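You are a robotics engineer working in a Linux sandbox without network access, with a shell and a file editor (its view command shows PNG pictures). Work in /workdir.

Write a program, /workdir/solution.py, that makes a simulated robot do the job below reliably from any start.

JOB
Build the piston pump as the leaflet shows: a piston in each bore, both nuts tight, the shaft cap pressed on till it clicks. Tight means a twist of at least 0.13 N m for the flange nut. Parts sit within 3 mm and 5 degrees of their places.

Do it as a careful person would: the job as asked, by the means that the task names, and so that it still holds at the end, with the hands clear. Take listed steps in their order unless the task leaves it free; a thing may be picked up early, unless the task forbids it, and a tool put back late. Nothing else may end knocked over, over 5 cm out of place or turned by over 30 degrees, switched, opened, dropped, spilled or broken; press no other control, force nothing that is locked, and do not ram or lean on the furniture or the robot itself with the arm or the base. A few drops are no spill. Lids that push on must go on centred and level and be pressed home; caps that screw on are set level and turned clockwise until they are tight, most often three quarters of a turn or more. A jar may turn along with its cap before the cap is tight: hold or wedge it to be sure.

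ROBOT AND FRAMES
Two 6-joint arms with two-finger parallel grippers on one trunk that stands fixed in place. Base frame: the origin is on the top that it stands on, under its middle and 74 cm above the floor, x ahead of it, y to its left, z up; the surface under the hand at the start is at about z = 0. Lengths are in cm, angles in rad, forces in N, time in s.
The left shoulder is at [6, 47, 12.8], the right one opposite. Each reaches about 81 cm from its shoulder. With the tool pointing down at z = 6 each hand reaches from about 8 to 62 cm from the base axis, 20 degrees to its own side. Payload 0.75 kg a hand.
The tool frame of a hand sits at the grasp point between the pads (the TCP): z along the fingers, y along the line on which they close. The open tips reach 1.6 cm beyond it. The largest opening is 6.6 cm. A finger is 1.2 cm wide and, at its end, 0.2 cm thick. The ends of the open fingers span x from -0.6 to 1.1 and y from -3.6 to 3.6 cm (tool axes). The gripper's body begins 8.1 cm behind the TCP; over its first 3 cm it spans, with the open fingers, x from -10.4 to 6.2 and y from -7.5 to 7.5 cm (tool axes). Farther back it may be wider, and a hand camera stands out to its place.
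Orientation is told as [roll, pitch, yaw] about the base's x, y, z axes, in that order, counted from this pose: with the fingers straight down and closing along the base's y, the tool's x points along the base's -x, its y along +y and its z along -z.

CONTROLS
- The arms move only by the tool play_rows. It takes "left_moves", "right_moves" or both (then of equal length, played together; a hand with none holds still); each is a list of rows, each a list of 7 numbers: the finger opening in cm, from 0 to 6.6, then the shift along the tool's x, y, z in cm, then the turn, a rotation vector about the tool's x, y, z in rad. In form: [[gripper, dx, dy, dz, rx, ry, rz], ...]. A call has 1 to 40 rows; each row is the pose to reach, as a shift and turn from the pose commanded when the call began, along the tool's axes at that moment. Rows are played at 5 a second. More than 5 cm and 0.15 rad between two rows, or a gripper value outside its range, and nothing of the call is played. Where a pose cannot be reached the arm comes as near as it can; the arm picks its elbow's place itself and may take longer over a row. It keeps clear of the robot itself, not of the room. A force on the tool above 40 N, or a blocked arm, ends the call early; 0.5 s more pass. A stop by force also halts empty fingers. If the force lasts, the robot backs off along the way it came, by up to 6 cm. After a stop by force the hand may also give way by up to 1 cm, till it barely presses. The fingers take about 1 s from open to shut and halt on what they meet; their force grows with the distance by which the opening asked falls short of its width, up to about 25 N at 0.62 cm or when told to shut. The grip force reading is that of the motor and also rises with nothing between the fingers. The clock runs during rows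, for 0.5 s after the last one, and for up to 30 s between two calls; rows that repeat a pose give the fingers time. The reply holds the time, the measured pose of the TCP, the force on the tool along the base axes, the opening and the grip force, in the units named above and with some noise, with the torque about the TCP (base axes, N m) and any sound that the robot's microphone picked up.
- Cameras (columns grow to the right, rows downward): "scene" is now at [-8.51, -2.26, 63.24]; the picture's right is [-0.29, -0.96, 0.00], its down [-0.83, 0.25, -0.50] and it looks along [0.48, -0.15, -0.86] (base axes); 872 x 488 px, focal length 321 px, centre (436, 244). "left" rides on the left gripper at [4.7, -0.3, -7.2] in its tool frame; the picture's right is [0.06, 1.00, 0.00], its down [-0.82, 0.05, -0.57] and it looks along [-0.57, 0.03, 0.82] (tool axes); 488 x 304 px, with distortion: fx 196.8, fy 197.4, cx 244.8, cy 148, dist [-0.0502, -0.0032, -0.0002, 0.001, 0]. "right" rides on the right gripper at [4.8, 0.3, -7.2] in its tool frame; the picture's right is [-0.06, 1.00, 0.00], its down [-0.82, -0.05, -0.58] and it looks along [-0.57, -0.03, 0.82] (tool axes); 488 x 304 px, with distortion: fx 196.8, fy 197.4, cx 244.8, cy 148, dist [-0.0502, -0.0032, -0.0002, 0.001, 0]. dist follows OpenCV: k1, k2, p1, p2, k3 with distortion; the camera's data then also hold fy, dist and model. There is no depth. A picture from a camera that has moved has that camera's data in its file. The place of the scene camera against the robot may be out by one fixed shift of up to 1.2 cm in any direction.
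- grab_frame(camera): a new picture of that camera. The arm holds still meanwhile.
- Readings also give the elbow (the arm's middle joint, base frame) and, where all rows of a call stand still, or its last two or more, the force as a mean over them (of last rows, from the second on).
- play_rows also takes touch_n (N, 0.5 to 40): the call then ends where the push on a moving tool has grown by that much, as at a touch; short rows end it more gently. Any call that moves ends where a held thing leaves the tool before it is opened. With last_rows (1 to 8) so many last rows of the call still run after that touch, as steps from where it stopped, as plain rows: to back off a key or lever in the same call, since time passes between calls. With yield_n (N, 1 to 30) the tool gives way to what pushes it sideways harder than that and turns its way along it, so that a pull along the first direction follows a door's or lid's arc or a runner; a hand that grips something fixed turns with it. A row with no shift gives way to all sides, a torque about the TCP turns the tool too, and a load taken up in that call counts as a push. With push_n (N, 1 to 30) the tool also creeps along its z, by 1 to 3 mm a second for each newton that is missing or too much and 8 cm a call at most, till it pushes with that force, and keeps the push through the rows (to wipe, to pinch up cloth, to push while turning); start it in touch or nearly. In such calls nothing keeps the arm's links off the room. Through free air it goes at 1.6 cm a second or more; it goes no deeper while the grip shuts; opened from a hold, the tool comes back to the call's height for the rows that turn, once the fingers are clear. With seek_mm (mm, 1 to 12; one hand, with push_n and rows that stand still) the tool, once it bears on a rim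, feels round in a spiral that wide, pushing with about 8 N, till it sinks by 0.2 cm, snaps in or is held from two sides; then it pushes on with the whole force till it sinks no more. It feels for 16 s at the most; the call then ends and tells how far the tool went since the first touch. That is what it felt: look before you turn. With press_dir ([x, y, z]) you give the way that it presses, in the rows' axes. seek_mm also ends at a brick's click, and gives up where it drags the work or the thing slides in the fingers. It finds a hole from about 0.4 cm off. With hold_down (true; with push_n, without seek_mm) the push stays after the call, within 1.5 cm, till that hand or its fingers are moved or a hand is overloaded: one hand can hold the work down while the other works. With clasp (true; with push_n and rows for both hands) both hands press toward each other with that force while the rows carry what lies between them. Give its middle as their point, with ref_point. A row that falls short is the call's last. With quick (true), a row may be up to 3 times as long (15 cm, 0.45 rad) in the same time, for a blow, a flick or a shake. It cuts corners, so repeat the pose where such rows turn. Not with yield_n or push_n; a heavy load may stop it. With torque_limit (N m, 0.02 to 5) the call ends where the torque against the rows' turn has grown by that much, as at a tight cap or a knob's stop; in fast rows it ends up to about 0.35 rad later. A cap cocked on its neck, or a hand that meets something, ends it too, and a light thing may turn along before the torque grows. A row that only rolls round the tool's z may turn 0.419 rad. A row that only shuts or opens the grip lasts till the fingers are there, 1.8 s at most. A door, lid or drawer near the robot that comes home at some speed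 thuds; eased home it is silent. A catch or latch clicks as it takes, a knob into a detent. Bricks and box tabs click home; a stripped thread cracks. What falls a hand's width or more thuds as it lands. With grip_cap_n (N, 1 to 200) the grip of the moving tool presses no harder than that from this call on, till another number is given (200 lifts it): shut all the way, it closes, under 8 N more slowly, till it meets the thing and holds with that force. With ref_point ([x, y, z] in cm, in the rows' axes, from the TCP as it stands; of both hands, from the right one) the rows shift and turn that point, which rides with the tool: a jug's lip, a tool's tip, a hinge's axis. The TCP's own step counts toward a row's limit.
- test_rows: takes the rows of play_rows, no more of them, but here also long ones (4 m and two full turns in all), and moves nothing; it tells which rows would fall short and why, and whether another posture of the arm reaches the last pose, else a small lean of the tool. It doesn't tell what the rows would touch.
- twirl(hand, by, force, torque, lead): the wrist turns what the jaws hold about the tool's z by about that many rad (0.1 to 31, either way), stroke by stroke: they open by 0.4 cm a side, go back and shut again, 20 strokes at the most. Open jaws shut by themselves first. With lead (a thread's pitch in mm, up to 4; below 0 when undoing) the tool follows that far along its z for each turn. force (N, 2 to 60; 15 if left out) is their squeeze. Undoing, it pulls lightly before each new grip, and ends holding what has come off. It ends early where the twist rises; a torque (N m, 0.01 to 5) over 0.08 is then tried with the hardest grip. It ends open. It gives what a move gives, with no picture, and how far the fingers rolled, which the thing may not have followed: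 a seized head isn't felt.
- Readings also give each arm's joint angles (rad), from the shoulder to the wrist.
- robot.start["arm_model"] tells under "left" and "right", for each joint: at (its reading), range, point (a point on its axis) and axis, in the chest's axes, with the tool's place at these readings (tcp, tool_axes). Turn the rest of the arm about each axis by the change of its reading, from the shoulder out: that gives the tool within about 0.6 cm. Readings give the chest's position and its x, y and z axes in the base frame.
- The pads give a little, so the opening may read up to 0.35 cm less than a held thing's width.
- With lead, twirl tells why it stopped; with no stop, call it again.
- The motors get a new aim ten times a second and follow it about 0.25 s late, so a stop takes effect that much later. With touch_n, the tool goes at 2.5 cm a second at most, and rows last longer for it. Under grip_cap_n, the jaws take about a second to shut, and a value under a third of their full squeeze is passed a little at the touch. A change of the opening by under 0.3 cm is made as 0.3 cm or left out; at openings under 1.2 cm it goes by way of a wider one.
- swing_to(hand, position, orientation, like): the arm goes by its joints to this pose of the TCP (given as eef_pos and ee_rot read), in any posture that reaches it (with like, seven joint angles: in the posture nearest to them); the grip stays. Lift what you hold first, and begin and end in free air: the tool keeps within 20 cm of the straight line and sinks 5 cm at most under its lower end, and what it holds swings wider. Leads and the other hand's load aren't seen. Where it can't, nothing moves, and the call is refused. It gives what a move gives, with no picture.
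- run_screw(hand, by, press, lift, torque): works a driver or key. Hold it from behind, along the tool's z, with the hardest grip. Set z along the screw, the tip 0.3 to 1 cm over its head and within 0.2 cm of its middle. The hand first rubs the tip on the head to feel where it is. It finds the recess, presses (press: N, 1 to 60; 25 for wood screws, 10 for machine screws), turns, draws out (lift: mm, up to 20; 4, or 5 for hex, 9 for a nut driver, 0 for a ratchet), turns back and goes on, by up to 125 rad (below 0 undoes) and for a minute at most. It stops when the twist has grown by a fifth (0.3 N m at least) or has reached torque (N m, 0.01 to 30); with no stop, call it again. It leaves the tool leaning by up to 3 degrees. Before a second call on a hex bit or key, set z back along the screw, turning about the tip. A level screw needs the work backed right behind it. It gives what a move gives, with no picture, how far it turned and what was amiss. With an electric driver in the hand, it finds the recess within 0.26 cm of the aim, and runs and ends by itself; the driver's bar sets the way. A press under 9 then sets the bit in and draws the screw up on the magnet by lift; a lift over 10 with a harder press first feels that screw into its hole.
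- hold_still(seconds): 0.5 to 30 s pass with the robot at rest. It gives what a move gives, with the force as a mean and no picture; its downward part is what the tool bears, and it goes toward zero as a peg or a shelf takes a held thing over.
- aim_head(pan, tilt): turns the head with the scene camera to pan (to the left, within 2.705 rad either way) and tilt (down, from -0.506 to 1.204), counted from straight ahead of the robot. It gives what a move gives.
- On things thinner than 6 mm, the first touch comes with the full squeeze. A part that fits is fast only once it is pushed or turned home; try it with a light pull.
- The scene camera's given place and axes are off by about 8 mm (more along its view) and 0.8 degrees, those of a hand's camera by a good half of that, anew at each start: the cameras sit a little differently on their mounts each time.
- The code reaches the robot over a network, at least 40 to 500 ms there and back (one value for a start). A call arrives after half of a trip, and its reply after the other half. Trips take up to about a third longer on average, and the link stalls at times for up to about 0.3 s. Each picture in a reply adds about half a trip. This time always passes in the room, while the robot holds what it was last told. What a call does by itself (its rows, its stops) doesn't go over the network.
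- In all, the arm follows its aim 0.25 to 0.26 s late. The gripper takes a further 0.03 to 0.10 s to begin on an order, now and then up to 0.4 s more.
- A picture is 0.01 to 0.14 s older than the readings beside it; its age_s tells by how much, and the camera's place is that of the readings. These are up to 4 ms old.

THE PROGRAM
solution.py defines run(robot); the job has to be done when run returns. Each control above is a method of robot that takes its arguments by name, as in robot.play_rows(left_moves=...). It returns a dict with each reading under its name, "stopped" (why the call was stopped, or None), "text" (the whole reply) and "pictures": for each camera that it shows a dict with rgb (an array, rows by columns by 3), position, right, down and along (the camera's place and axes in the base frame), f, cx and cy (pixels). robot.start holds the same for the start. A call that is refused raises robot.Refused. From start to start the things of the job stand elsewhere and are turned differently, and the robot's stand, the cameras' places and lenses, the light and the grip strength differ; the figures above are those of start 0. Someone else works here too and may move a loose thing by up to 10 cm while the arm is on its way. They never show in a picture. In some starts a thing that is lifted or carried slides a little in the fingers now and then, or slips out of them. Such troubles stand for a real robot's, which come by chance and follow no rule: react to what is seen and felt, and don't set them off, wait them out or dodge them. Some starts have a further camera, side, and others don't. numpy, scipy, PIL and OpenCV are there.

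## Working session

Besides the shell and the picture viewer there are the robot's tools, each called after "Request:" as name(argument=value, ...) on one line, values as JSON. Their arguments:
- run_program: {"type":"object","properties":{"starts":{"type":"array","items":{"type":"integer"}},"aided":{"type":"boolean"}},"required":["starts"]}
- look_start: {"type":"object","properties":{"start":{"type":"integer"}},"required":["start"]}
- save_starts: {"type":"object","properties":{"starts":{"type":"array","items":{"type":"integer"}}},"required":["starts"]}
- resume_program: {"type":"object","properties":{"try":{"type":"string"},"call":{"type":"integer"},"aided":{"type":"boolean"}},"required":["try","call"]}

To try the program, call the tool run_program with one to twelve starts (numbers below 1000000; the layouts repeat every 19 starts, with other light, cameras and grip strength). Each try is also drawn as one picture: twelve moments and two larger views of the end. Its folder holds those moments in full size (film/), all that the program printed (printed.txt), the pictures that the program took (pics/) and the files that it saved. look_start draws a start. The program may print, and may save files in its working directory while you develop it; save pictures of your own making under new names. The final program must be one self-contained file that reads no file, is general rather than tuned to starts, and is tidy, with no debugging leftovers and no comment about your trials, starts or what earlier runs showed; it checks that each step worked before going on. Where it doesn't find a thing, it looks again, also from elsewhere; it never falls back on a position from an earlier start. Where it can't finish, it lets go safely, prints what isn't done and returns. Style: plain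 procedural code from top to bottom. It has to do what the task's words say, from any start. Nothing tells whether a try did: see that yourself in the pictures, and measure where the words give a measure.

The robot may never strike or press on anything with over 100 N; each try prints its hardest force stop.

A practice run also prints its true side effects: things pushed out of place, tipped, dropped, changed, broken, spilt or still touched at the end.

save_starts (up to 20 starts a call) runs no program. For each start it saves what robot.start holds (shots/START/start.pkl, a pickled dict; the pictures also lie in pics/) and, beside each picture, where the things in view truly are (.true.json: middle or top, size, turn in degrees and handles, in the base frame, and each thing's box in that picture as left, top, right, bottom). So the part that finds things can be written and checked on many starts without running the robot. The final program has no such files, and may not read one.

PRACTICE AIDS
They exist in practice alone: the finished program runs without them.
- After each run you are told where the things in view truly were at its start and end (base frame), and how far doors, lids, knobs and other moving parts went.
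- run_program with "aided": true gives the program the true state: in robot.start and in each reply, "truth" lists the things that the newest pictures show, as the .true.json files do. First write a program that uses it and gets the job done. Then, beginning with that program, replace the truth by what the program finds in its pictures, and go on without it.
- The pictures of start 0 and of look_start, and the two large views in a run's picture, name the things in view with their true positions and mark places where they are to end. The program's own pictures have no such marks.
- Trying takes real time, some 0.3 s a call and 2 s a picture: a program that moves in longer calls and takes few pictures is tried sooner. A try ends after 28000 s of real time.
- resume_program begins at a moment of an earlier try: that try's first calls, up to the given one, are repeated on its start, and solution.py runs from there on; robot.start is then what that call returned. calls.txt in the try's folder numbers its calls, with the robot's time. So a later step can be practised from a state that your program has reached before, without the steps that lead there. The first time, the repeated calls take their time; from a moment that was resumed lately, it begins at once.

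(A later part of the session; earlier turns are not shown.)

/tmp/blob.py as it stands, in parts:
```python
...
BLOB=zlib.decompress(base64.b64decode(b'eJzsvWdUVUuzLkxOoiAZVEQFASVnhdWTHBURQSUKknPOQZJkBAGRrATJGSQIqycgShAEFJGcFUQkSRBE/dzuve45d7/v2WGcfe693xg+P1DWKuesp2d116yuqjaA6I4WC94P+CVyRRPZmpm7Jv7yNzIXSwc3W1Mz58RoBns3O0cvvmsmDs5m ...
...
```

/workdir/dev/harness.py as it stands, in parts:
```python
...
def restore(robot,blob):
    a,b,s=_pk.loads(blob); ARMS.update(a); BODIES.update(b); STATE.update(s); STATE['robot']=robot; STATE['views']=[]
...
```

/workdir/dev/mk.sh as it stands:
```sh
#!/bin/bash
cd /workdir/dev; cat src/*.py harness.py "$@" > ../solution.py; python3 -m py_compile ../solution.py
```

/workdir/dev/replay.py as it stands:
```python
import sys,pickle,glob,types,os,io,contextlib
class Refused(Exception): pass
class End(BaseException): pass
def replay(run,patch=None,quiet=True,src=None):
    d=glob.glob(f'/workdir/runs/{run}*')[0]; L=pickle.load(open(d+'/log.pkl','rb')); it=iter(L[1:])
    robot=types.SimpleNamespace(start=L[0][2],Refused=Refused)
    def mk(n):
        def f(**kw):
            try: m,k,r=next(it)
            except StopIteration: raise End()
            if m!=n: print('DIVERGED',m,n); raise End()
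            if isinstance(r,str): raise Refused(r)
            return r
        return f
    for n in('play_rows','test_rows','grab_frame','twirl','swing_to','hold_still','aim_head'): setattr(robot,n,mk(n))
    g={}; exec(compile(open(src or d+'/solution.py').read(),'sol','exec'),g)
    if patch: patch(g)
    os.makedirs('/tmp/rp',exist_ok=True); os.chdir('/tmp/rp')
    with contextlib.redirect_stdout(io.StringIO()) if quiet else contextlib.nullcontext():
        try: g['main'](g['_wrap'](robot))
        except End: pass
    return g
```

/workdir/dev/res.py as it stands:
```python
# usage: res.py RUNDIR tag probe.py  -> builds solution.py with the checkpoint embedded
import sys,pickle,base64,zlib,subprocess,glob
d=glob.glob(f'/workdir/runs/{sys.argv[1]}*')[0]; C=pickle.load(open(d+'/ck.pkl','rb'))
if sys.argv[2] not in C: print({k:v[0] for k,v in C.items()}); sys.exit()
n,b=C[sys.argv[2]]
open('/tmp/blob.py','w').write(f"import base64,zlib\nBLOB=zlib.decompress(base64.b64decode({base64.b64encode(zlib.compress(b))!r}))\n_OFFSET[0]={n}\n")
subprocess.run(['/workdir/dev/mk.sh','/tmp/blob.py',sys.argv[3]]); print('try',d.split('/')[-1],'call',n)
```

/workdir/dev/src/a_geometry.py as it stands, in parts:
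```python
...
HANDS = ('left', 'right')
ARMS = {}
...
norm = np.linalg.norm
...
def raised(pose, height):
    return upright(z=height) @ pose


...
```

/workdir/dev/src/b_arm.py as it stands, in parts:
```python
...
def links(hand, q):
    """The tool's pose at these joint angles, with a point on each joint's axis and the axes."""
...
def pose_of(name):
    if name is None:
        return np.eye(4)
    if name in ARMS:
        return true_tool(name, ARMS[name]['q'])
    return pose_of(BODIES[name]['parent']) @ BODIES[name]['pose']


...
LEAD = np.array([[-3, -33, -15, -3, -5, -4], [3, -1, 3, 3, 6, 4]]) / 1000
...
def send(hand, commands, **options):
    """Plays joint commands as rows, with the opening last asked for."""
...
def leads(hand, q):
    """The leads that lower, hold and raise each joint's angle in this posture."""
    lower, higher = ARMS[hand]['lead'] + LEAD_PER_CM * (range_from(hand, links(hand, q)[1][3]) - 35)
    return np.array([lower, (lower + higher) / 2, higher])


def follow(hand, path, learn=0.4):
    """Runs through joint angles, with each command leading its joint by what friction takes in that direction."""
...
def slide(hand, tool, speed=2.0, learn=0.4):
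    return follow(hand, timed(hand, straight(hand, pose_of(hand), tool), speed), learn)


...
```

View /tmp/m.png

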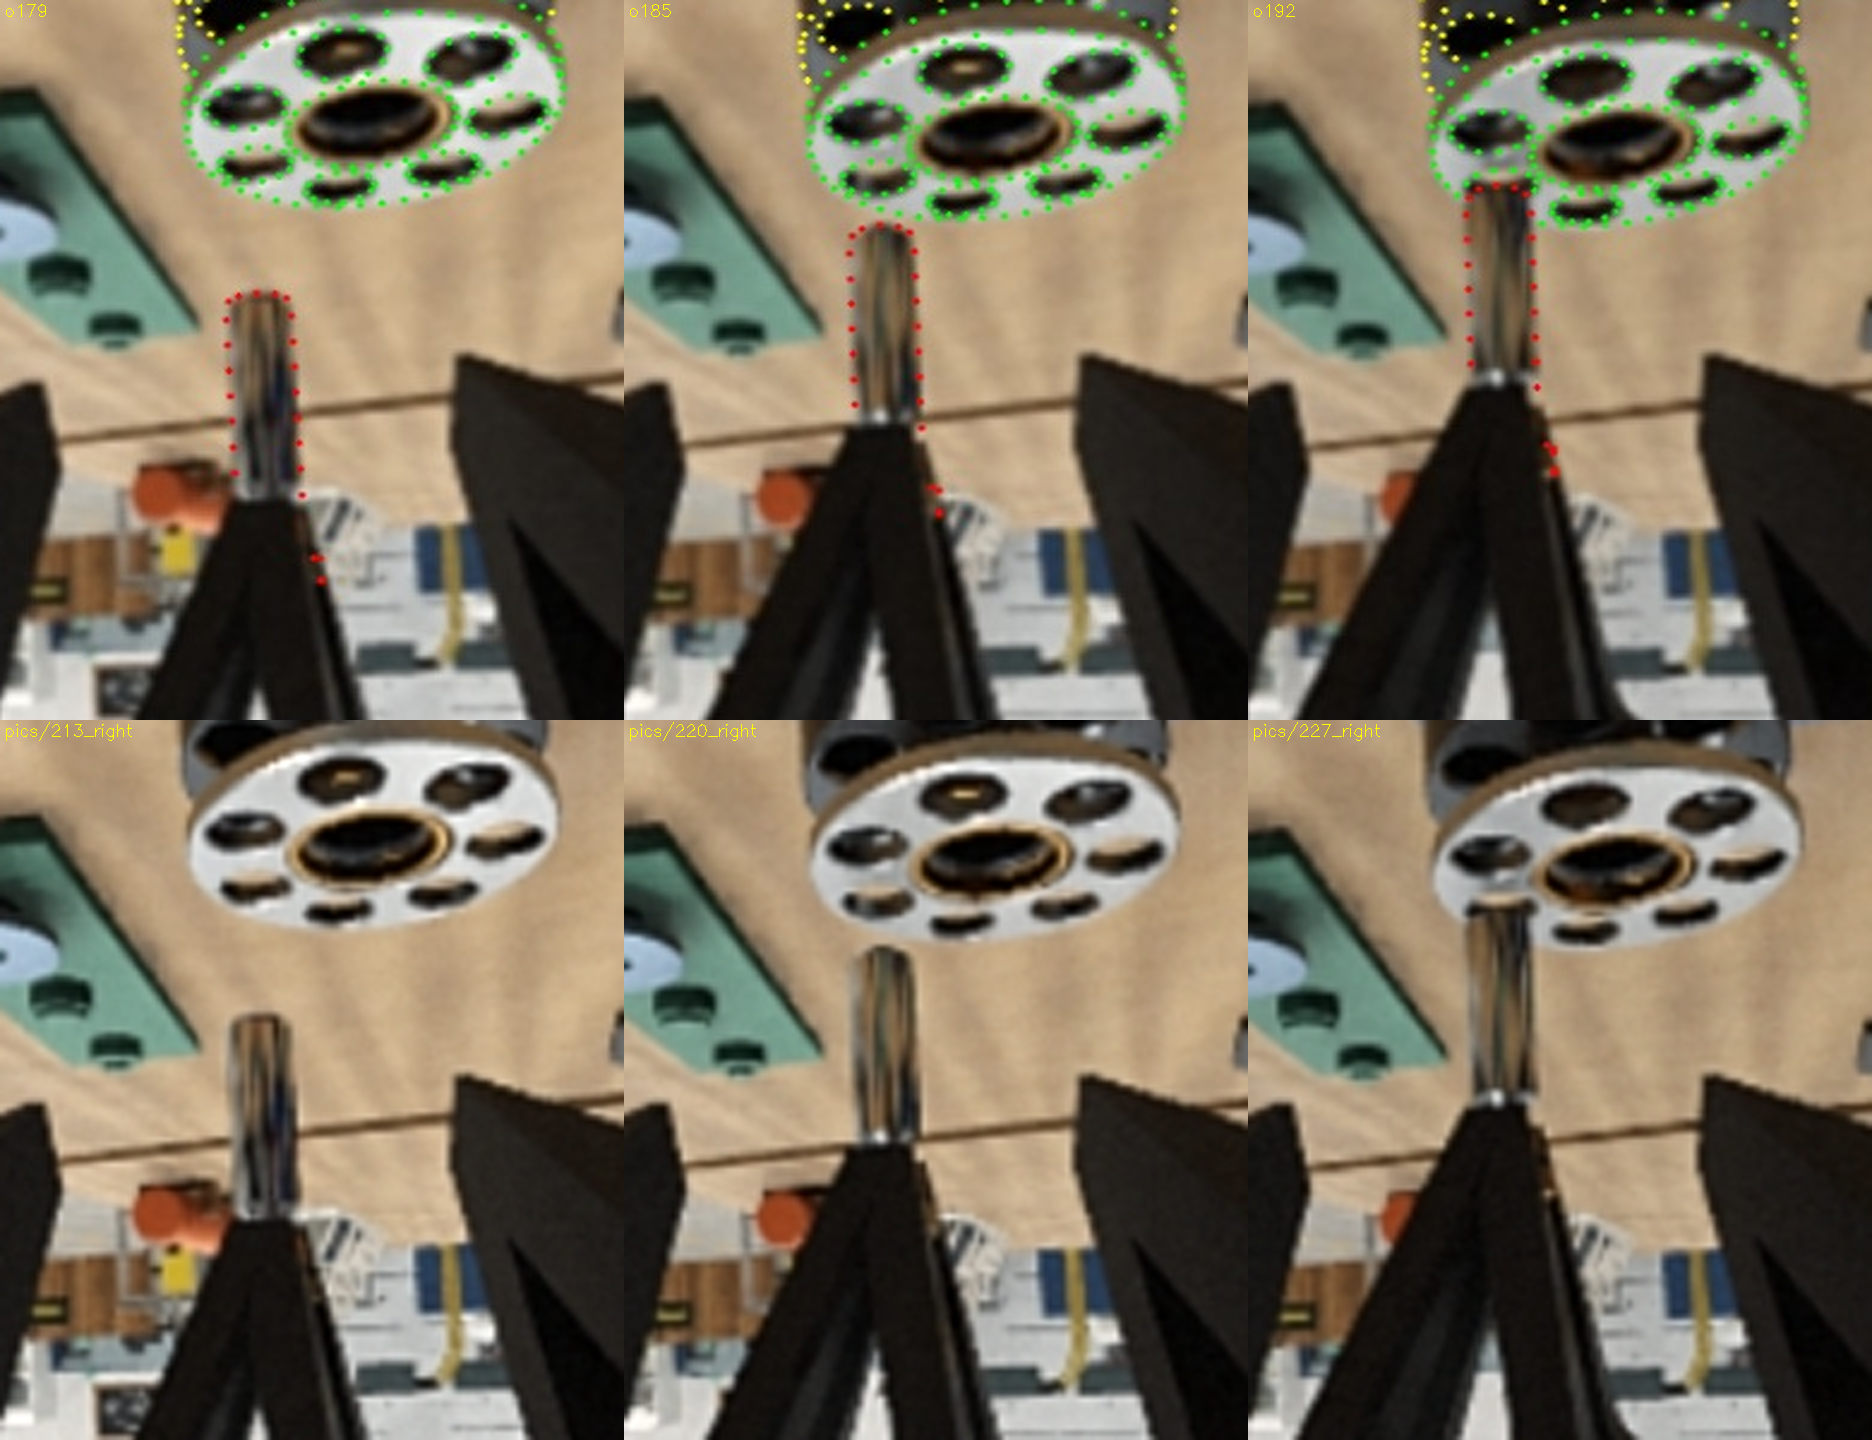

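View /tmp/n.png

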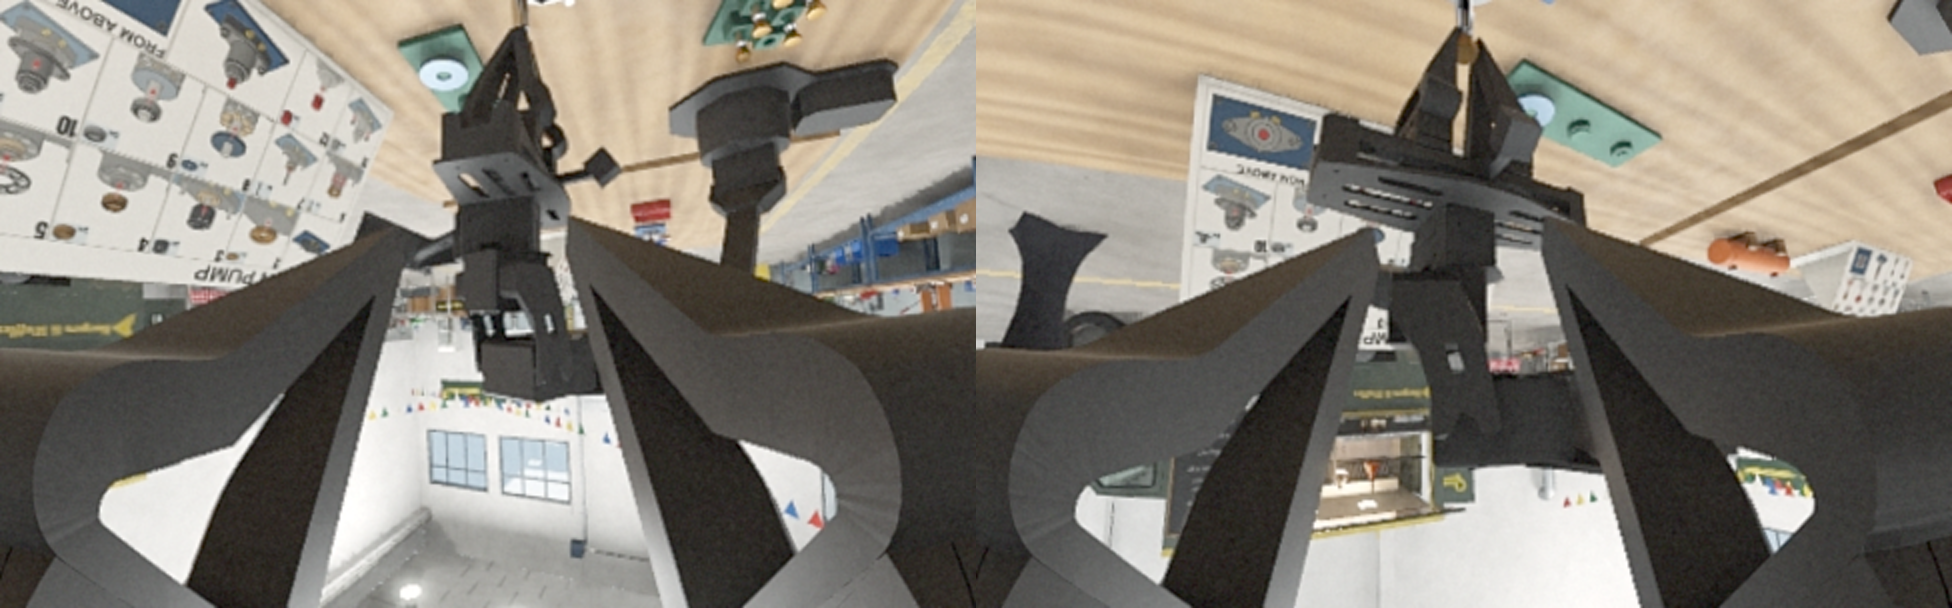

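```bash
cd /workdir/dev; cat > p4.py <<'EOF'
def main(robot):
    restore(robot,BLOB); h='left'; a=ARMS[h]
    for k in HANDS: ARMS[k]['lead']=LEAD.copy()
    P=pose_of(h); slide(h,raised(P,5),1.0); slide(h,raised(P,2),1.0); slide(h,raised(P,5),1.0); slide(h,raised(P,2),1.0); print(leads(h,a['q'])*1e3)
    for mode in ('plain','dither'):
      for j in (0,1,2,3,4):
        out=[]; oth=[]
        for d in (2,2,-2,4,-4,-2,2,-4,4,6,-6,-2):
            q=a['q'].copy(); T=links(h,q)[0]; e=np.eye(6)[j]; col=(links(h,q+e*1e-3)[0]-T)[:3,3]
            if mode=='plain': follow(h,[q+e*d*1e-3],0)
            else:
                L=leads(h,q); w=(L[2]-L[0])/2*e; c=q+e*d*1e-3+L[1]; s=np.sign(d)
                send(h,[c+w*s*k for k in (1.5,1.5,-1.4,-1.4,1.2,1.2,-1.0,-1.0,0.8,0.8,-0.5,0)])
            D=(links(h,a['q'])[0]-T)[:3,3]; m=D@col/(col@col); out.append(m-d); oth.append(norm(D-m*col))
        print(mode,j,'err mrad',np.round(out,1),'rms mm %.2f'%(np.sqrt(np.mean(np.square(out)))*norm(col)*10),'other',(np.array(oth)*10).round(1))
EOF
python3 res.py 008 retainer p4.py
```

```text
try 008_start0 call 166
```

Request:
resume_program(try="008_start0", call=166)

```text
start 0: the program ran to its end; ended at 511 s after 124 calls; force stops 0; side effects: none; picture: runs/013_start0/film.png
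truly, at the start (base frame, cm): valve plate middle [43.1, 32.2, 2.7], turned -99.0 degrees; cylinder barrel middle [9.4, -13.6, 2.5], turned -91.0 degrees; guide collar middle [19.4, -20.8, 1.9], turned -91.0 degrees; retainer plate middle [41.8, 23.8, 2.6], turned -99.0 degrees; piston middle [5.6, 26.7, 3.6], turned -106.0 degrees; piston middle [4.5, 22.9, 3.6], turned -106.0 degrees; piston middle [3.4, 19.0, 3.6], turned -106.0 degrees; piston middle [2.3, 15.2, 3.6], turned -106.0 degrees; piston middle [8.9, 23.7, 3.6], turned -106.0 degrees; piston middle [7.8, 19.9, 3.6], turned -106.0 degrees; piston middle [6.7, 16.0, 3.6], turned -106.0 degrees; drive shaft middle [19.2, -31.8, 6.6], turned -91.0 degrees; thrust plate middle [40.5, 15.4, 2.7], turned -99.0 degrees; shaft bearing middle [19.1, -26.3, 1.8], turned -91.0 degrees; pump housing middle [31.3, -31.8, 4.9], turned -99.0 degrees; flange nut middle [14.6, -20.7, 1.9], turned -91.0 degrees
truly, at the end (base frame, cm): valve plate middle [23.5, 0.0, 4.3], turned -88.0 degrees; cylinder barrel middle [23.5, 0.0, 7.1], turned -89.0 degrees; guide collar middle [23.5, 0.0, 9.3], turned -89.0 degrees; retainer plate middle [23.5, 0.0, 9.8], turned -141.0 degrees; piston middle [5.6, 26.7, 3.6], turned -106.0 degrees; piston middle [4.5, 22.9, 3.6], turned -106.0 degrees; piston middle [3.4, 19.0, 3.6], turned -106.0 degrees; piston middle [2.3, 15.2, 3.6], turned -106.0 degrees; piston middle [8.9, 23.7, 3.6], turned -106.0 degrees; piston middle [7.8, 19.9, 3.6], turned -106.0 degrees; piston middle [6.7, 16.0, 3.6], turned -106.0 degrees; drive shaft middle [19.2, -31.8, 6.6], turned -91.0 degrees; thrust plate middle [40.5, 15.4, 2.7], turned -99.0 degrees; shaft bearing middle [19.1, -26.3,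 1.8], turned -91.0 degrees; pump housing middle [31.3, -31.8, 4.9], turned -99.0 degrees; flange nut middle [14.6, -20.7, 1.9], turned -91.0 degrees
[[ -3.    -46.403 -17.089  -3.     -3.051  -4.   ]
 [  0.    -26.855  -6.944   0.      2.06    0.   ]
 [  3.     -7.307   3.202   3.      7.172   4.   ]]
plain 0 err mrad [ 0.9  0.5  0.1  0.9  0.9 -0.2  0.5  0.7  1.3  1.3  0.2  0.9] rms mm 0.42 other [0.6 0.3 0.2 0.3 0.5 0.3 0.4 0.4 0.3 0.2 0.4 0.1]
plain 1 err mrad [-2.4 -1.6  0.6 -4.2  3.2 -1.9 -2.   0.3 -5.7 -4.5  4.1  0.8] rms mm 1.58 other [0.3 0.1 0.4 0.5 0.8 0.5 0.2 0.5 0.2 0.3 0.2 0.2]
plain 2 err mrad [ 0.8 -0.4 -8.   0.3 -6.1 -3.8  1.5 -9.9 -0.2  0.7 -7.4 -7.5] rms mm 1.88 other [0.4 0.2 1.4 0.  1.  0.2 0.2 1.4 0.1 0.1 1.1 0.3]
plain 3 err mrad [-0.2 -0.4 -1.4  3.7  4.1  1.4 -1.9  3.9 -1.8 -4.6 -1.3  0.9] rms mm 0.52 other [3.2 1.  1.4 0.9 0.3 0.1 0.4 0.3 0.8 0.4 2.6 0.7]
plain 4 err mrad [ 6.2  5.3 -1.8  6.5 -3.1  0.8  3.  -3.9  7.6  7.9 -5.9 -4.8] rms mm 1.04 other [0.2 0.6 4.3 0.2 0.9 0.2 0.4 0.  0.3 0.2 0.2 1. ]
dither 0 err mrad [ 0.7  0.4  1.1  1.5  0.7  0.2  0.3  0.3 -0.   1.1  1.4 -0.6] rms mm 0.43 other [0.1 0.6 0.7 0.6 0.5 1.2 1.  0.5 0.5 0.9 0.7 1.7]
dither 1 err mrad [-1.4 -0.9  0.6 -1.4  1.7  1.5 -2.6 -0.7 -1.8 -7.6 -0.  -5.3] rms mm 1.53 other [0.7 0.3 0.8 0.4 0.5 0.6 0.4 0.1 0.2 0.4 1.2 0.1]
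dither 2 err mrad [ -0.8  -3.5  -2.1  -4.  -10.1  -3.1  -3.2  -8.5  -4.1  -1.4  -2.8  -2.8] rms mm 1.55 other [0.6 0.1 0.2 1.2 1.3 0.5 0.5 0.5 0.9 0.7 0.4 0.4]
dither 3 err mrad [-0.6  0.2  0.8  3.7  3.1  0.1 -1.2 -1.7 -1.5  1.4  0.   0.2] rms mm 0.32 other [2.1 0.5 0.5 0.6 0.4 0.3 0.9 0.6 0.6 2.5 2.9 2.2]
dither 4 err mrad [-2.3 -0.7  0.8 -4.3 -0.3 -2.1  0.6 -0.8 -5.  -2.2 -3.1 -4.5] rms mm 0.55 other [0.7 0.1 0.2 0.9 1.1 1.6 0.5 1.5 2.1 1.5 0.6 1.2]
```

```bash
cd /workdir/dev; cat > r4.py <<'EOF'
from replay import *
import numpy as np
R=[]
def patch(g):
    sd=g['send']
    def s(hand,commands,**k):
        a=g['ARMS'][hand]; q0,c0=a['q'].copy(),a['command'].copy(); r=sd(hand,commands,**k); R.append((q0,c0,np.array(commands),a['q'].copy(),r)); return r
    g['send']=s; g['_flush']=lambda:None
replay('013',patch); Q=R[3][3]
for k,(q0,c0,C,q,r) in enumerate(R):
    if 27<k<66: print(k,' | '.join('%5.1f %5.1f'%((C[-1]-Q)[j]*1e3,(q-Q)[j]*1e3) for j in range(6)),r['left_joint angles'] if 'left_joint angles' in r else r['left_joint_angles'],r['left_force'])
EOF
python3 r4.py
```

```text
28   8.1   7.9 | -42.3 -14.9 |   2.6  -1.7 |   0.6  -0.3 |   7.2   8.5 |   4.2   4.2 [1.241, 0.536, 0.0, 1.023, -0.03, 1.548, -0.024] [2.5, -6.7, 3.0]
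29   7.9   7.6 | -41.5 -15.3 |   3.5   0.2 |  -0.3  -0.2 |  10.6   9.0 |   4.2   3.9 [1.239, 0.536, 0.0, 1.025, -0.028, 1.55, -0.024] [0.2, -2.9, 1.4]
30   7.6   7.9 | -41.9 -16.8 | -18.9  -9.8 |  -0.2  -0.4 |  11.0  14.5 |   3.9   3.4 [1.239, 0.534, 0.0, 1.012, -0.028, 1.557, -0.024] [-1.9, 6.2, -2.9]
31   7.9   8.6 | -43.4 -15.3 |  -2.6  -8.1 |  -0.4  -2.2 |  16.6  17.4 |   3.4   4.2 [1.239, 0.536, 0.0, 1.018, -0.028, 1.559, -0.024] [2.5, -6.4, 2.8]
32   8.6   8.6 | -41.9 -17.0 | -29.2 -17.1 |  -2.2  -2.4 |  19.4  20.0 |   4.2   4.2 [1.239, 0.534, 0.0, 1.005, -0.028, 1.562, -0.024] [-2.2, 6.2, -2.8]
33   8.6   7.8 | -43.6 -16.9 | -36.2 -23.4 |  -2.4  -0.5 |  22.1  21.2 |   4.2   2.4 [1.239, 0.534, 0.0, 1.0, -0.028, 1.564, -0.024] [-0.9, 2.5, -2.2]
34   7.8   8.2 | -43.5 -16.5 | -18.2 -20.5 |  -0.5  -0.5 |  23.3  21.9 |   2.4   3.8 [1.239, 0.534, 0.0, 1.004, -0.03, 1.564, -0.024] [1.8, -6.7, 2.3]
35   8.2   7.9 | -43.1 -17.0 | -41.6 -36.1 |  -0.5   0.3 |  24.0  29.0 |   3.8   3.8 [1.239, 0.534, 0.0, 0.99, -0.03, 1.571, -0.024] [-2.5, 6.4, -2.9]
36   7.9   8.1 | -43.6 -16.6 | -28.9 -32.8 |   0.3  -0.6 |  31.0  29.4 |   3.8   4.0 [1.239, 0.534, 0.0, 0.991, -0.03, 1.571, -0.024] [2.1, -6.8, 2.6]
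37   8.1   8.8 | -43.2 -15.9 | -23.6 -27.3 |  -0.6  -2.4 |  31.4  30.1 |   4.0   3.7 [1.239, 0.534, 0.0, 0.998, -0.028, 1.571, -0.024] [2.0, -6.2, 2.3]
38   8.8   8.5 | -42.5 -17.9 | -50.4 -39.2 |  -2.4  -0.6 |  32.2  33.1 |   3.7   3.5 [1.239, 0.534, 0.0, 0.984, -0.028, 1.576, -0.024] [-2.1, 6.1, -4.9]
39   8.5   8.5 | -44.5 -15.4 | -58.3 -52.5 |  -0.6  -0.9 |  35.1  35.8 |   3.5   4.5 [1.239, 0.534, 0.0, 0.976, -0.028, 1.574, -0.024] [0.1, -0.2, 0.2]
40   8.5   8.2 | -42.0 -17.1 | -59.5 -60.1 |   4.1   1.2 |  37.9  46.0 |   4.5   4.6 [1.239, 0.532, 0.0, 0.965, -0.03, 1.587, -0.024] [-2.6, 7.5, -4.4]
41   8.2   8.3 | -43.6 -15.8 | -67.0 -65.5 |   6.2   2.3 |  48.1  52.2 |   4.6   3.9 [1.239, 0.534, 0.0, 0.962, -0.031, 1.592, -0.024] [1.5, -3.7, 2.3]
42   8.3   8.1 | -42.4 -16.6 | -72.5 -68.4 |  -2.7  -0.7 |  54.3  57.9 |   3.9   3.7 [1.239, 0.532, 0.0, 0.958, -0.028, 1.597, -0.024] [-2.6, 7.2, -2.7]
43   8.1   8.3 | -43.2 -16.6 | -75.4 -71.0 |   6.3   6.3 |  60.0  62.3 |   3.7   5.4 [1.241, 0.532, 0.0, 0.955, -0.035, 1.602, -0.024] [-2.1, 6.1, -3.5]
44   8.3   8.3 | -43.2 -16.5 | -77.9 -72.2 |  -0.7   6.3 |  64.4  63.4 |   5.4   5.4 [1.241, 0.532, 0.0, 0.955, -0.037, 1.602, -0.024] [0.2, 0.8, -1.8]
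45   8.3   8.5 | -43.0 -18.0 | -79.1 -69.9 |   1.3   5.3 |  65.4  60.6 |   5.4   5.4 [1.241, 0.532, 0.0, 0.953, -0.037, 1.604, -0.024] [-0.1, 1.0, -1.0]
46   8.5   8.5 | -44.6 -17.9 | -76.8 -71.5 |  10.3   5.3 |  62.7  62.1 |   5.4   5.5 [1.241, 0.532, 0.0, 0.953, -0.037, 1.604, -0.024] [-0.2, 5.3, -3.3]
47   8.5   8.4 | -44.4 -17.3 | -78.4 -73.5 |  -1.7   5.3 |  64.2  63.5 |   5.5   5.5 [1.241, 0.532, 0.0, 0.953, -0.035, 1.604, -0.024] [-0.6, 3.1, -1.7]
48   8.4   8.5 | -43.8 -18.7 | -80.4 -73.6 |  12.3   7.2 |  65.5  63.0 |   5.5   5.5 [1.241, 0.532, 0.0, 0.949, -0.038, 1.606, -0.024] [1.3, -2.9, 0.4]
49   8.5   8.3 | -45.3 -18.7 | -80.5 -73.5 |  16.2   9.2 |  65.1  60.8 |   5.5   5.3 [1.241, 0.532, 0.0, 0.949, -0.04, 1.604, -0.024] [-1.4, -0.9, -1.7]
50   8.3   8.0 | -45.3 -18.4 | -80.4 -82.5 |   0.2   2.2 |  62.9  67.7 |   5.3   5.0 [1.241, 0.532, 0.0, 0.942, -0.031, 1.609, -0.024] [1.5, -5.0, 3.1]
51   8.0   8.0 | -44.9 -18.4 | -89.5 -80.1 |  -2.8   1.1 |  69.8  64.4 |   5.0   4.9 [1.241, 0.532, 0.0, 0.946, -0.03, 1.604, -0.024] [0.2, 2.0, -2.3]
52   8.0   7.4 | -44.9 -17.7 | -87.0 -82.0 |   1.1   3.4 |  73.5  74.5 |   4.9   4.7 [1.241, 0.532, 0.0, 0.944, -0.031, 1.614, -0.024] [-1.5, 4.3, -2.7]
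53   7.4   8.3 | -44.2 -17.8 | -88.9 -83.4 |   3.4   2.6 |  83.6  83.0 |   4.7   3.9 [1.241, 0.532, 0.0, 0.944, -0.033, 1.621, -0.024] [-1.5, 5.2, -2.8]
54   8.3   8.6 | -44.3 -18.7 | -90.3 -96.1 |   2.6   2.5 |  78.0  90.6 |   3.9   4.4 [1.241, 0.532, 0.0, 0.93, -0.033, 1.63, -0.024] [-1.8, 5.4, -2.6]
55   8.6   8.0 | -45.1 -18.2 | -103.1 -97.0 |   2.5   2.8 | 101.8 102.0 |   4.4   4.2 [1.241, 0.531, 0.0, 0.93, -0.031, 1.642, -0.024] [-2.1, 5.9, -3.3]
56   8.0   8.2 | -44.6 -19.6 | -103.9 -97.6 |   2.8   2.5 |  94.9  95.1 |   4.2   4.1 [1.241, 0.531, 0.0, 0.927, -0.031, 1.637, -0.024] [0.3, -0.5, -1.2]
57   8.2   8.3 | -46.1 -18.4 | -104.5 -100.3 |   2.5   2.5 |  90.0  96.6 |   4.1   4.3 [1.241, 0.531, 0.0, 0.927, -0.031, 1.637, -0.024] [-3.1, 6.9, -3.7]
58   8.3   7.7 | -44.9 -20.3 | -107.2 -98.2 |   2.5   4.7 | 105.7  99.4 |   4.3   2.9 [1.241, 0.531, 0.0, 0.925, -0.033, 1.642, -0.024] [-1.1, 2.5, -3.0]
59   7.7   7.7 | -46.7 -19.4 | -105.2 -99.8 |   4.7   4.5 |  92.3  93.0 |   2.9   3.7 [1.241, 0.531, 0.0, 0.925, -0.035, 1.635, -0.024] [0.7, -4.0, 2.0]
60   7.7   8.3 | -45.8 -19.9 | -106.8 -100.1 |   4.5   2.7 | 104.2 104.8 |   3.7   4.6 [1.241, 0.531, 0.0, 0.925, -0.033, 1.646, -0.024] [-0.9, 4.3, -3.7]
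61   8.3   8.0 | -46.3 -21.7 | -107.0 -97.7 |   2.7   3.0 | 118.0 116.2 |   4.6   4.7 [1.241, 0.531, 0.0, 0.925, -0.031, 1.66, -0.024] [-1.6, 5.3, -3.1]
62   8.0   7.8 | -48.1 -20.8 | -104.6 -99.2 |   3.0   2.8 | 107.1 105.9 |   4.7   4.1 [1.241, 0.531, 0.0, 0.923, -0.031, 1.649, -0.024] [2.5, -6.5, 2.5]
63   7.8   8.2 | -47.2 -19.6 | -106.1 -104.4 |   2.8   2.6 | 100.8 103.9 |   4.1   4.4 [1.241, 0.531, 0.0, 0.922, -0.033, 1.644, -0.024] [1.6, -3.9, 1.4]
64  10.2  10.8 | -46.0 -21.2 | -111.3 -102.1 |   2.6   2.6 | 105.9 101.1 |   4.4   3.0 [1.237, 0.531, 0.0, 0.922, -0.033, 1.642, -0.024] [0.7, -4.0, 1.5]
65  12.8  13.2 | -47.6 -20.2 | -109.0 -105.7 |   2.6   2.7 | 103.2 103.8 |   3.0   2.5 [1.236, 0.529, 0.0, 0.922, -0.031, 1.642, -0.023] [0.0, 4.0, -3.3]
```

```bash
cd /workdir/dev; cat > p4.py <<'EOF'
def main(robot):
    restore(robot,BLOB); h='left'; a=ARMS[h]
    for k in HANDS: ARMS[k]['lead']=LEAD.copy()
    P=pose_of(h); slide(h,raised(P,5),1.0); slide(h,raised(P,2),1.0)
    e5=np.eye(6)[5]; Q=a['q'].copy(); c=Q+leads(h,Q)[1]
    def go(c,w): 
        send(h,[c+w*e5,c-w*e5,c] if w else [c,c,c]); return ((c-a['q'])*1e3).round(1)
    for w in (0.03,0):
      for j,st in ((4,2),(2,3),(3,2)):
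        out=[]
        for d in (0,1,1,1,1,1,1,-1,-1,-1,-1,-1,-1,-1,-1,-1,1,1,1):
            c=c+np.eye(6)[j]*d*st*1e-3; out.append(go(c,w))
        print('w',w,'joint',j); print(np.array(out).T[1:5])
EOF
python3 res.py 008 retainer p4.py
```

```text
try 008_start0 call 166
```

Request:
resume_program(try="008_start0", call=166)

```text
start 0: the program ran to its end; ended at 414 s after 116 calls; force stops 0; side effects: none; picture: runs/014_start0/film.png
truly, at the start (base frame, cm): valve plate middle [43.1, 32.2, 2.7], turned -99.0 degrees; cylinder barrel middle [9.4, -13.6, 2.5], turned -91.0 degrees; guide collar middle [19.4, -20.8, 1.9], turned -91.0 degrees; retainer plate middle [41.8, 23.8, 2.6], turned -99.0 degrees; piston middle [5.6, 26.7, 3.6], turned -106.0 degrees; piston middle [4.5, 22.9, 3.6], turned -106.0 degrees; piston middle [3.4, 19.0, 3.6], turned -106.0 degrees; piston middle [2.3, 15.2, 3.6], turned -106.0 degrees; piston middle [8.9, 23.7, 3.6], turned -106.0 degrees; piston middle [7.8, 19.9, 3.6], turned -106.0 degrees; piston middle [6.7, 16.0, 3.6], turned -106.0 degrees; drive shaft middle [19.2, -31.8, 6.6], turned -91.0 degrees; thrust plate middle [40.5, 15.4, 2.7], turned -99.0 degrees; shaft bearing middle [19.1, -26.3, 1.8], turned -91.0 degrees; pump housing middle [31.3, -31.8, 4.9], turned -99.0 degrees; flange nut middle [14.6, -20.7, 1.9], turned -91.0 degrees
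truly, at the end (base frame, cm): valve plate middle [23.5, 0.0, 4.3], turned -88.0 degrees; cylinder barrel middle [23.5, 0.0, 7.1], turned -89.0 degrees; guide collar middle [23.5, 0.0, 9.3], turned -89.0 degrees; retainer plate middle [23.5, 0.0, 9.8], turned -141.0 degrees; piston middle [5.6, 26.7, 3.6], turned -106.0 degrees; piston middle [4.5, 22.9, 3.6], turned -106.0 degrees; piston middle [3.4, 19.0, 3.6], turned -106.0 degrees; piston middle [2.3, 15.2, 3.6], turned -106.0 degrees; piston middle [8.9, 23.7, 3.6], turned -106.0 degrees; piston middle [7.8, 19.9, 3.6], turned -106.0 degrees; piston middle [6.7, 16.0, 3.6], turned -106.0 degrees; drive shaft middle [19.2, -31.8, 6.6], turned -91.0 degrees; thrust plate middle [40.5, 15.4, 2.7], turned -99.0 degrees; shaft bearing middle [19.1, -26.3, 1.8], turned -91.0 degrees; pump housing middle [31.3, -31.8, 4.9], turned -99.0 degrees; flange nut middle [14.6, -20.7, 1.9], turned -91.0 degrees
.7   6.1   8.6   4.1   3.1  -3.9  -0.5  -3.3  -3.6   1.4   2.8  -1.1   9.6   5.8   9. ]]
w 0.03 joint 2
[[-22.9 -23.5 -23.3 -23.2 -23.6 -23.3 -21.7 -21.7 -23.3 -22.  -21.5 -23.  -21.2 -23.  -21.8 -21.  -23.4 -22.5 -21.5]
 [ -9.   -9.   -6.2  -4.4  -4.   -2.8  -2.9  -5.2  -6.6  -9.7  -7.2  -6.  -11.2  -8.2  -5.   -8.   -1.7  -1.5  -1.8]
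 [ -2.1  -2.1  -0.   -0.2  -1.2   1.7  -0.2  -2.3   1.8   1.7   1.9   1.8  -1.1   2.    2.1   1.1   0.2   1.    2. ]
 [ -0.    6.6   3.7  -4.3  -1.3   2.1   0.8   3.    2.8  -0.3  -2.2  -5.   -0.5  -1.7  -4.1  -0.9   1.3   2.    2.4]]
w 0.03 joint 3
[[-23.1 -21.3 -20.5 -21.  -21.3 -21.  -20.7 -21.1 -21.2 -21.2 -21.2 -20.9 -22.  -21.1 -21.  -21.9 -21.2 -21.3 -21.2]
 [  0.6  -4.8 -13.  -11.4  -8.3  -8.4  -5.2  -4.8  -2.8  -4.1  -4.6  -6.7  -5.   -4.9  -4.3  -4.   -6.   -5.9  -7.6]
 [ -2.1  -1.2  -3.1  -1.    0.9   2.9   4.   -2.    1.   -1.    1.    1.   -0.9  -2.1   1.    0.1  -2.   -4.2  -0.9]
 [ -4.5   0.1   7.5   5.6   1.7   1.5  -1.8   1.1   1.2   0.5  -1.   -0.2   0.1  -2.1   0.2   1.    2.2   2.1   2. ]]
w 0 joint 4
[[-21.9 -21.  -21.6 -21.  -21.5 -20.2 -20.3 -20.1 -20.5 -18.9 -19.3 -19.4 -20.  -20.2 -18.8 -19.8 -19.9 -19.2 -20.9]
 [ -6.   -7.5  -6.9  -8.4  -7.7 -10.1 -10.1 -10.4  -9.3 -12.1 -10.7  -9.5  -7.5  -6.2  -7.7  -5.3  -4.1  -5.5  -3.3]
 [  0.    0.    0.   -0.1  -0.1  -0.1  -2.1  -2.1  -2.1  -1.1  -1.1  -1.   -1.   -1.   -0.9  -0.9  -0.9  -1.8  -0.8]
 [ -1.9   1.7   3.7  -0.4   1.3   6.5   7.6   5.7   1.    2.2  -0.8  -2.9  -6.3  -7.4  -5.3  -8.7  -6.8   1.9   1.3]]
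w 0 joint 2
[[-20.9 -20.1 -21.  -20.1 -20.1 -20.5 -19.5 -19.9 -21.1 -20.2 -19.  -19.8 -21.6 -21.6 -20.8 -21.2 -19.9 -22.  -21.2]
 [ -3.6  -2.1   1.1  -7.3  -4.6  -3.   -3.3  -6.6  -7.   -6.5 -11.2 -11.8  -9.8  -3.2  -7.   -6.6  -5.3   0.2   0.9]
 [ -0.8   1.2   1.1  -0.   -0.   -0.    1.9   1.9  -0.2  -0.1  -0.1  -0.1  -0.1  -0.    0.    0.1   0.2   0.3   0.2]
 [  1.7   0.4  -0.9   2.6   2.9   4.7   5.9   4.6   1.2  -1.2   1.4  -0.2  -3.5  -8.1  -5.1  -6.   -1.7   1.    2.5]]
w 0 joint 3
[[-22.1 -19.2 -20.5 -20.5 -20.5 -20.3 -20.2 -20.3 -20.  -20.  -19.9 -19.7 -19.5 -19.5 -19.1 -20.9 -20.9 -20.4 -19.9]
 [  1.7  -7.4  -5.8  -5.9  -5.5  -5.9  -5.4  -4.8  -5.4  -5.4  -5.7  -5.9  -6.6  -6.6  -7.6  -4.8  -4.8  -5.9  -7.1]
 [  2.2   2.2   4.2   5.2   7.2   9.1  11.2   9.2   5.2   3.2   1.2  -0.9  -2.8  -4.8   0.2  -1.9   0.1   2.1   2.1]
 [  0.5   5.8   3.6   3.6   3.3   3.4   2.8   2.4   2.7   2.7   2.8   2.8   3.4   3.3   3.7   0.8   0.8   1.4   2.2]]
```

```bash
cd /workdir/runs; cat 014_start0/printed.txt
```

```text
w 0.03 joint 4
[[-26.8 -25.7 -26.1 -25.3 -25.6 -25.4 -25.  -24.8 -23.5 -25.  -23.8 -24.2 -23.  -23.9 -23.8 -24.5 -23.4 -22.3 -21.5]
 [ -6.   -5.6  -3.9 -10.3  -9.1  -9.7 -10.6 -10.3 -11.6  -5.9  -6.7  -5.4  -6.4  -4.4  -4.   -3.5 -11.1 -12.4 -13.5]
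 [ -1.2  -1.1  -1.1  -2.2  -1.2  -1.2  -0.3  -0.3   0.8  -0.2   1.9   1.9   1.9   0.   -1.   -0.1  -0.8  -1.   -2.1]
 [ -4.2  -1.6  -0.9   6.5   5.7   6.1   8.6   4.1   3.1  -3.9  -0.5  -3.3  -3.6   1.4   2.8  -1.1   9.6   5.8   9. ]]
w 0.03 joint 2
[[-22.9 -23.5 -23.3 -23.2 -23.6 -23.3 -21.7 -21.7 -23.3 -22.  -21.5 -23.  -21.2 -23.  -21.8 -21.  -23.4 -22.5 -21.5]
 [ -9.   -9.   -6.2  -4.4  -4.   -2.8  -2.9  -5.2  -6.6  -9.7  -7.2  -6.  -11.2  -8.2  -5.   -8.   -1.7  -1.5  -1.8]
 [ -2.1  -2.1  -0.   -0.2  -1.2   1.7  -0.2  -2.3   1.8   1.7   1.9   1.8  -1.1   2.    2.1   1.1   0.2   1.    2. ]
 [ -0.    6.6   3.7  -4.3  -1.3   2.1   0.8   3.    2.8  -0.3  -2.2  -5.   -0.5  -1.7  -4.1  -0.9   1.3   2.    2.4]]
w 0.03 joint 3
[[-23.1 -21.3 -20.5 -21.  -21.3 -21.  -20.7 -21.1 -21.2 -21.2 -21.2 -20.9 -22.  -21.1 -21.  -21.9 -21.2 -21.3 -21.2]
 [  0.6  -4.8 -13.  -11.4  -8.3  -8.4  -5.2  -4.8  -2.8  -4.1  -4.6  -6.7  -5.   -4.9  -4.3  -4.   -6.   -5.9  -7.6]
 [ -2.1  -1.2  -3.1  -1.    0.9   2.9   4.   -2.    1.   -1.    1.    1.   -0.9  -2.1   1.    0.1  -2.   -4.2  -0.9]
 [ -4.5   0.1   7.5   5.6   1.7   1.5  -1.8   1.1   1.2   0.5  -1.   -0.2   0.1  -2.1   0.2   1.    2.2   2.1   2. ]]
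w 0 joint 4
[[-21.9 -21.  -21.6 -21.  -21.5 -20.2 -20.3 -20.1 -20.5 -18.9 -19.3 -19.4 -20.  -20.2 -18.8 -19.8 -19.9 -19.2 -20.9]
 [ -6.   -7.5  -6.9  -8.4  -7.7 -10.1 -10.1 -10.4  -9.3 -12.1 -10.7  -9.5  -7.5  -6.2  -7.7  -5.3  -4.1  -5.5  -3.3]
 [  0.    0.    0.   -0.1  -0.1  -0.1  -2.1  -2.1  -2.1  -1.1  -1.1  -1.   -1.   -1.   -0.9  -0.9  -0.9  -1.8  -0.8]
 [ -1.9   1.7   3.7  -0.4   1.3   6.5   7.6   5.7   1.    2.2  -0.8  -2.9  -6.3  -7.4  -5.3  -8.7  -6.8   1.9   1.3]]
w 0 joint 2
[[-20.9 -20.1 -21.  -20.1 -20.1 -20.5 -19.5 -19.9 -21.1 -20.2 -19.  -19.8 -21.6 -21.6 -20.8 -21.2 -19.9 -22.  -21.2]
 [ -3.6  -2.1   1.1  -7.3  -4.6  -3.   -3.3  -6.6  -7.   -6.5 -11.2 -11.8  -9.8  -3.2  -7.   -6.6  -5.3   0.2   0.9]
 [ -0.8   1.2   1.1  -0.   -0.   -0.    1.9   1.9  -0.2  -0.1  -0.1  -0.1  -0.1  -0.    0.    0.1   0.2   0.3   0.2]
 [  1.7   0.4  -0.9   2.6   2.9   4.7   5.9   4.6   1.2  -1.2   1.4  -0.2  -3.5  -8.1  -5.1  -6.   -1.7   1.    2.5]]
w 0 joint 3
[[-22.1 -19.2 -20.5 -20.5 -20.5 -20.3 -20.2 -20.3 -20.  -20.  -19.9 -19.7 -19.5 -19.5 -19.1 -20.9 -20.9 -20.4 -19.9]
 [  1.7  -7.4  -5.8  -5.9  -5.5  -5.9  -5.4  -4.8  -5.4  -5.4  -5.7  -5.9  -6.6  -6.6  -7.6  -4.8  -4.8  -5.9  -7.1]
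 [  2.2   2.2   4.2   5.2   7.2   9.1  11.2   9.2   5.2   3.2   1.2  -0.9  -2.8  -4.8   0.2  -1.9   0.1   2.1   2.1]
 [  0.5   5.8   3.6   3.6   3.3   3.4   2.8   2.4   2.7   2.7   2.8   2.8   3.4   3.3   3.7   0.8   0.8   1.4   2.2]]
```

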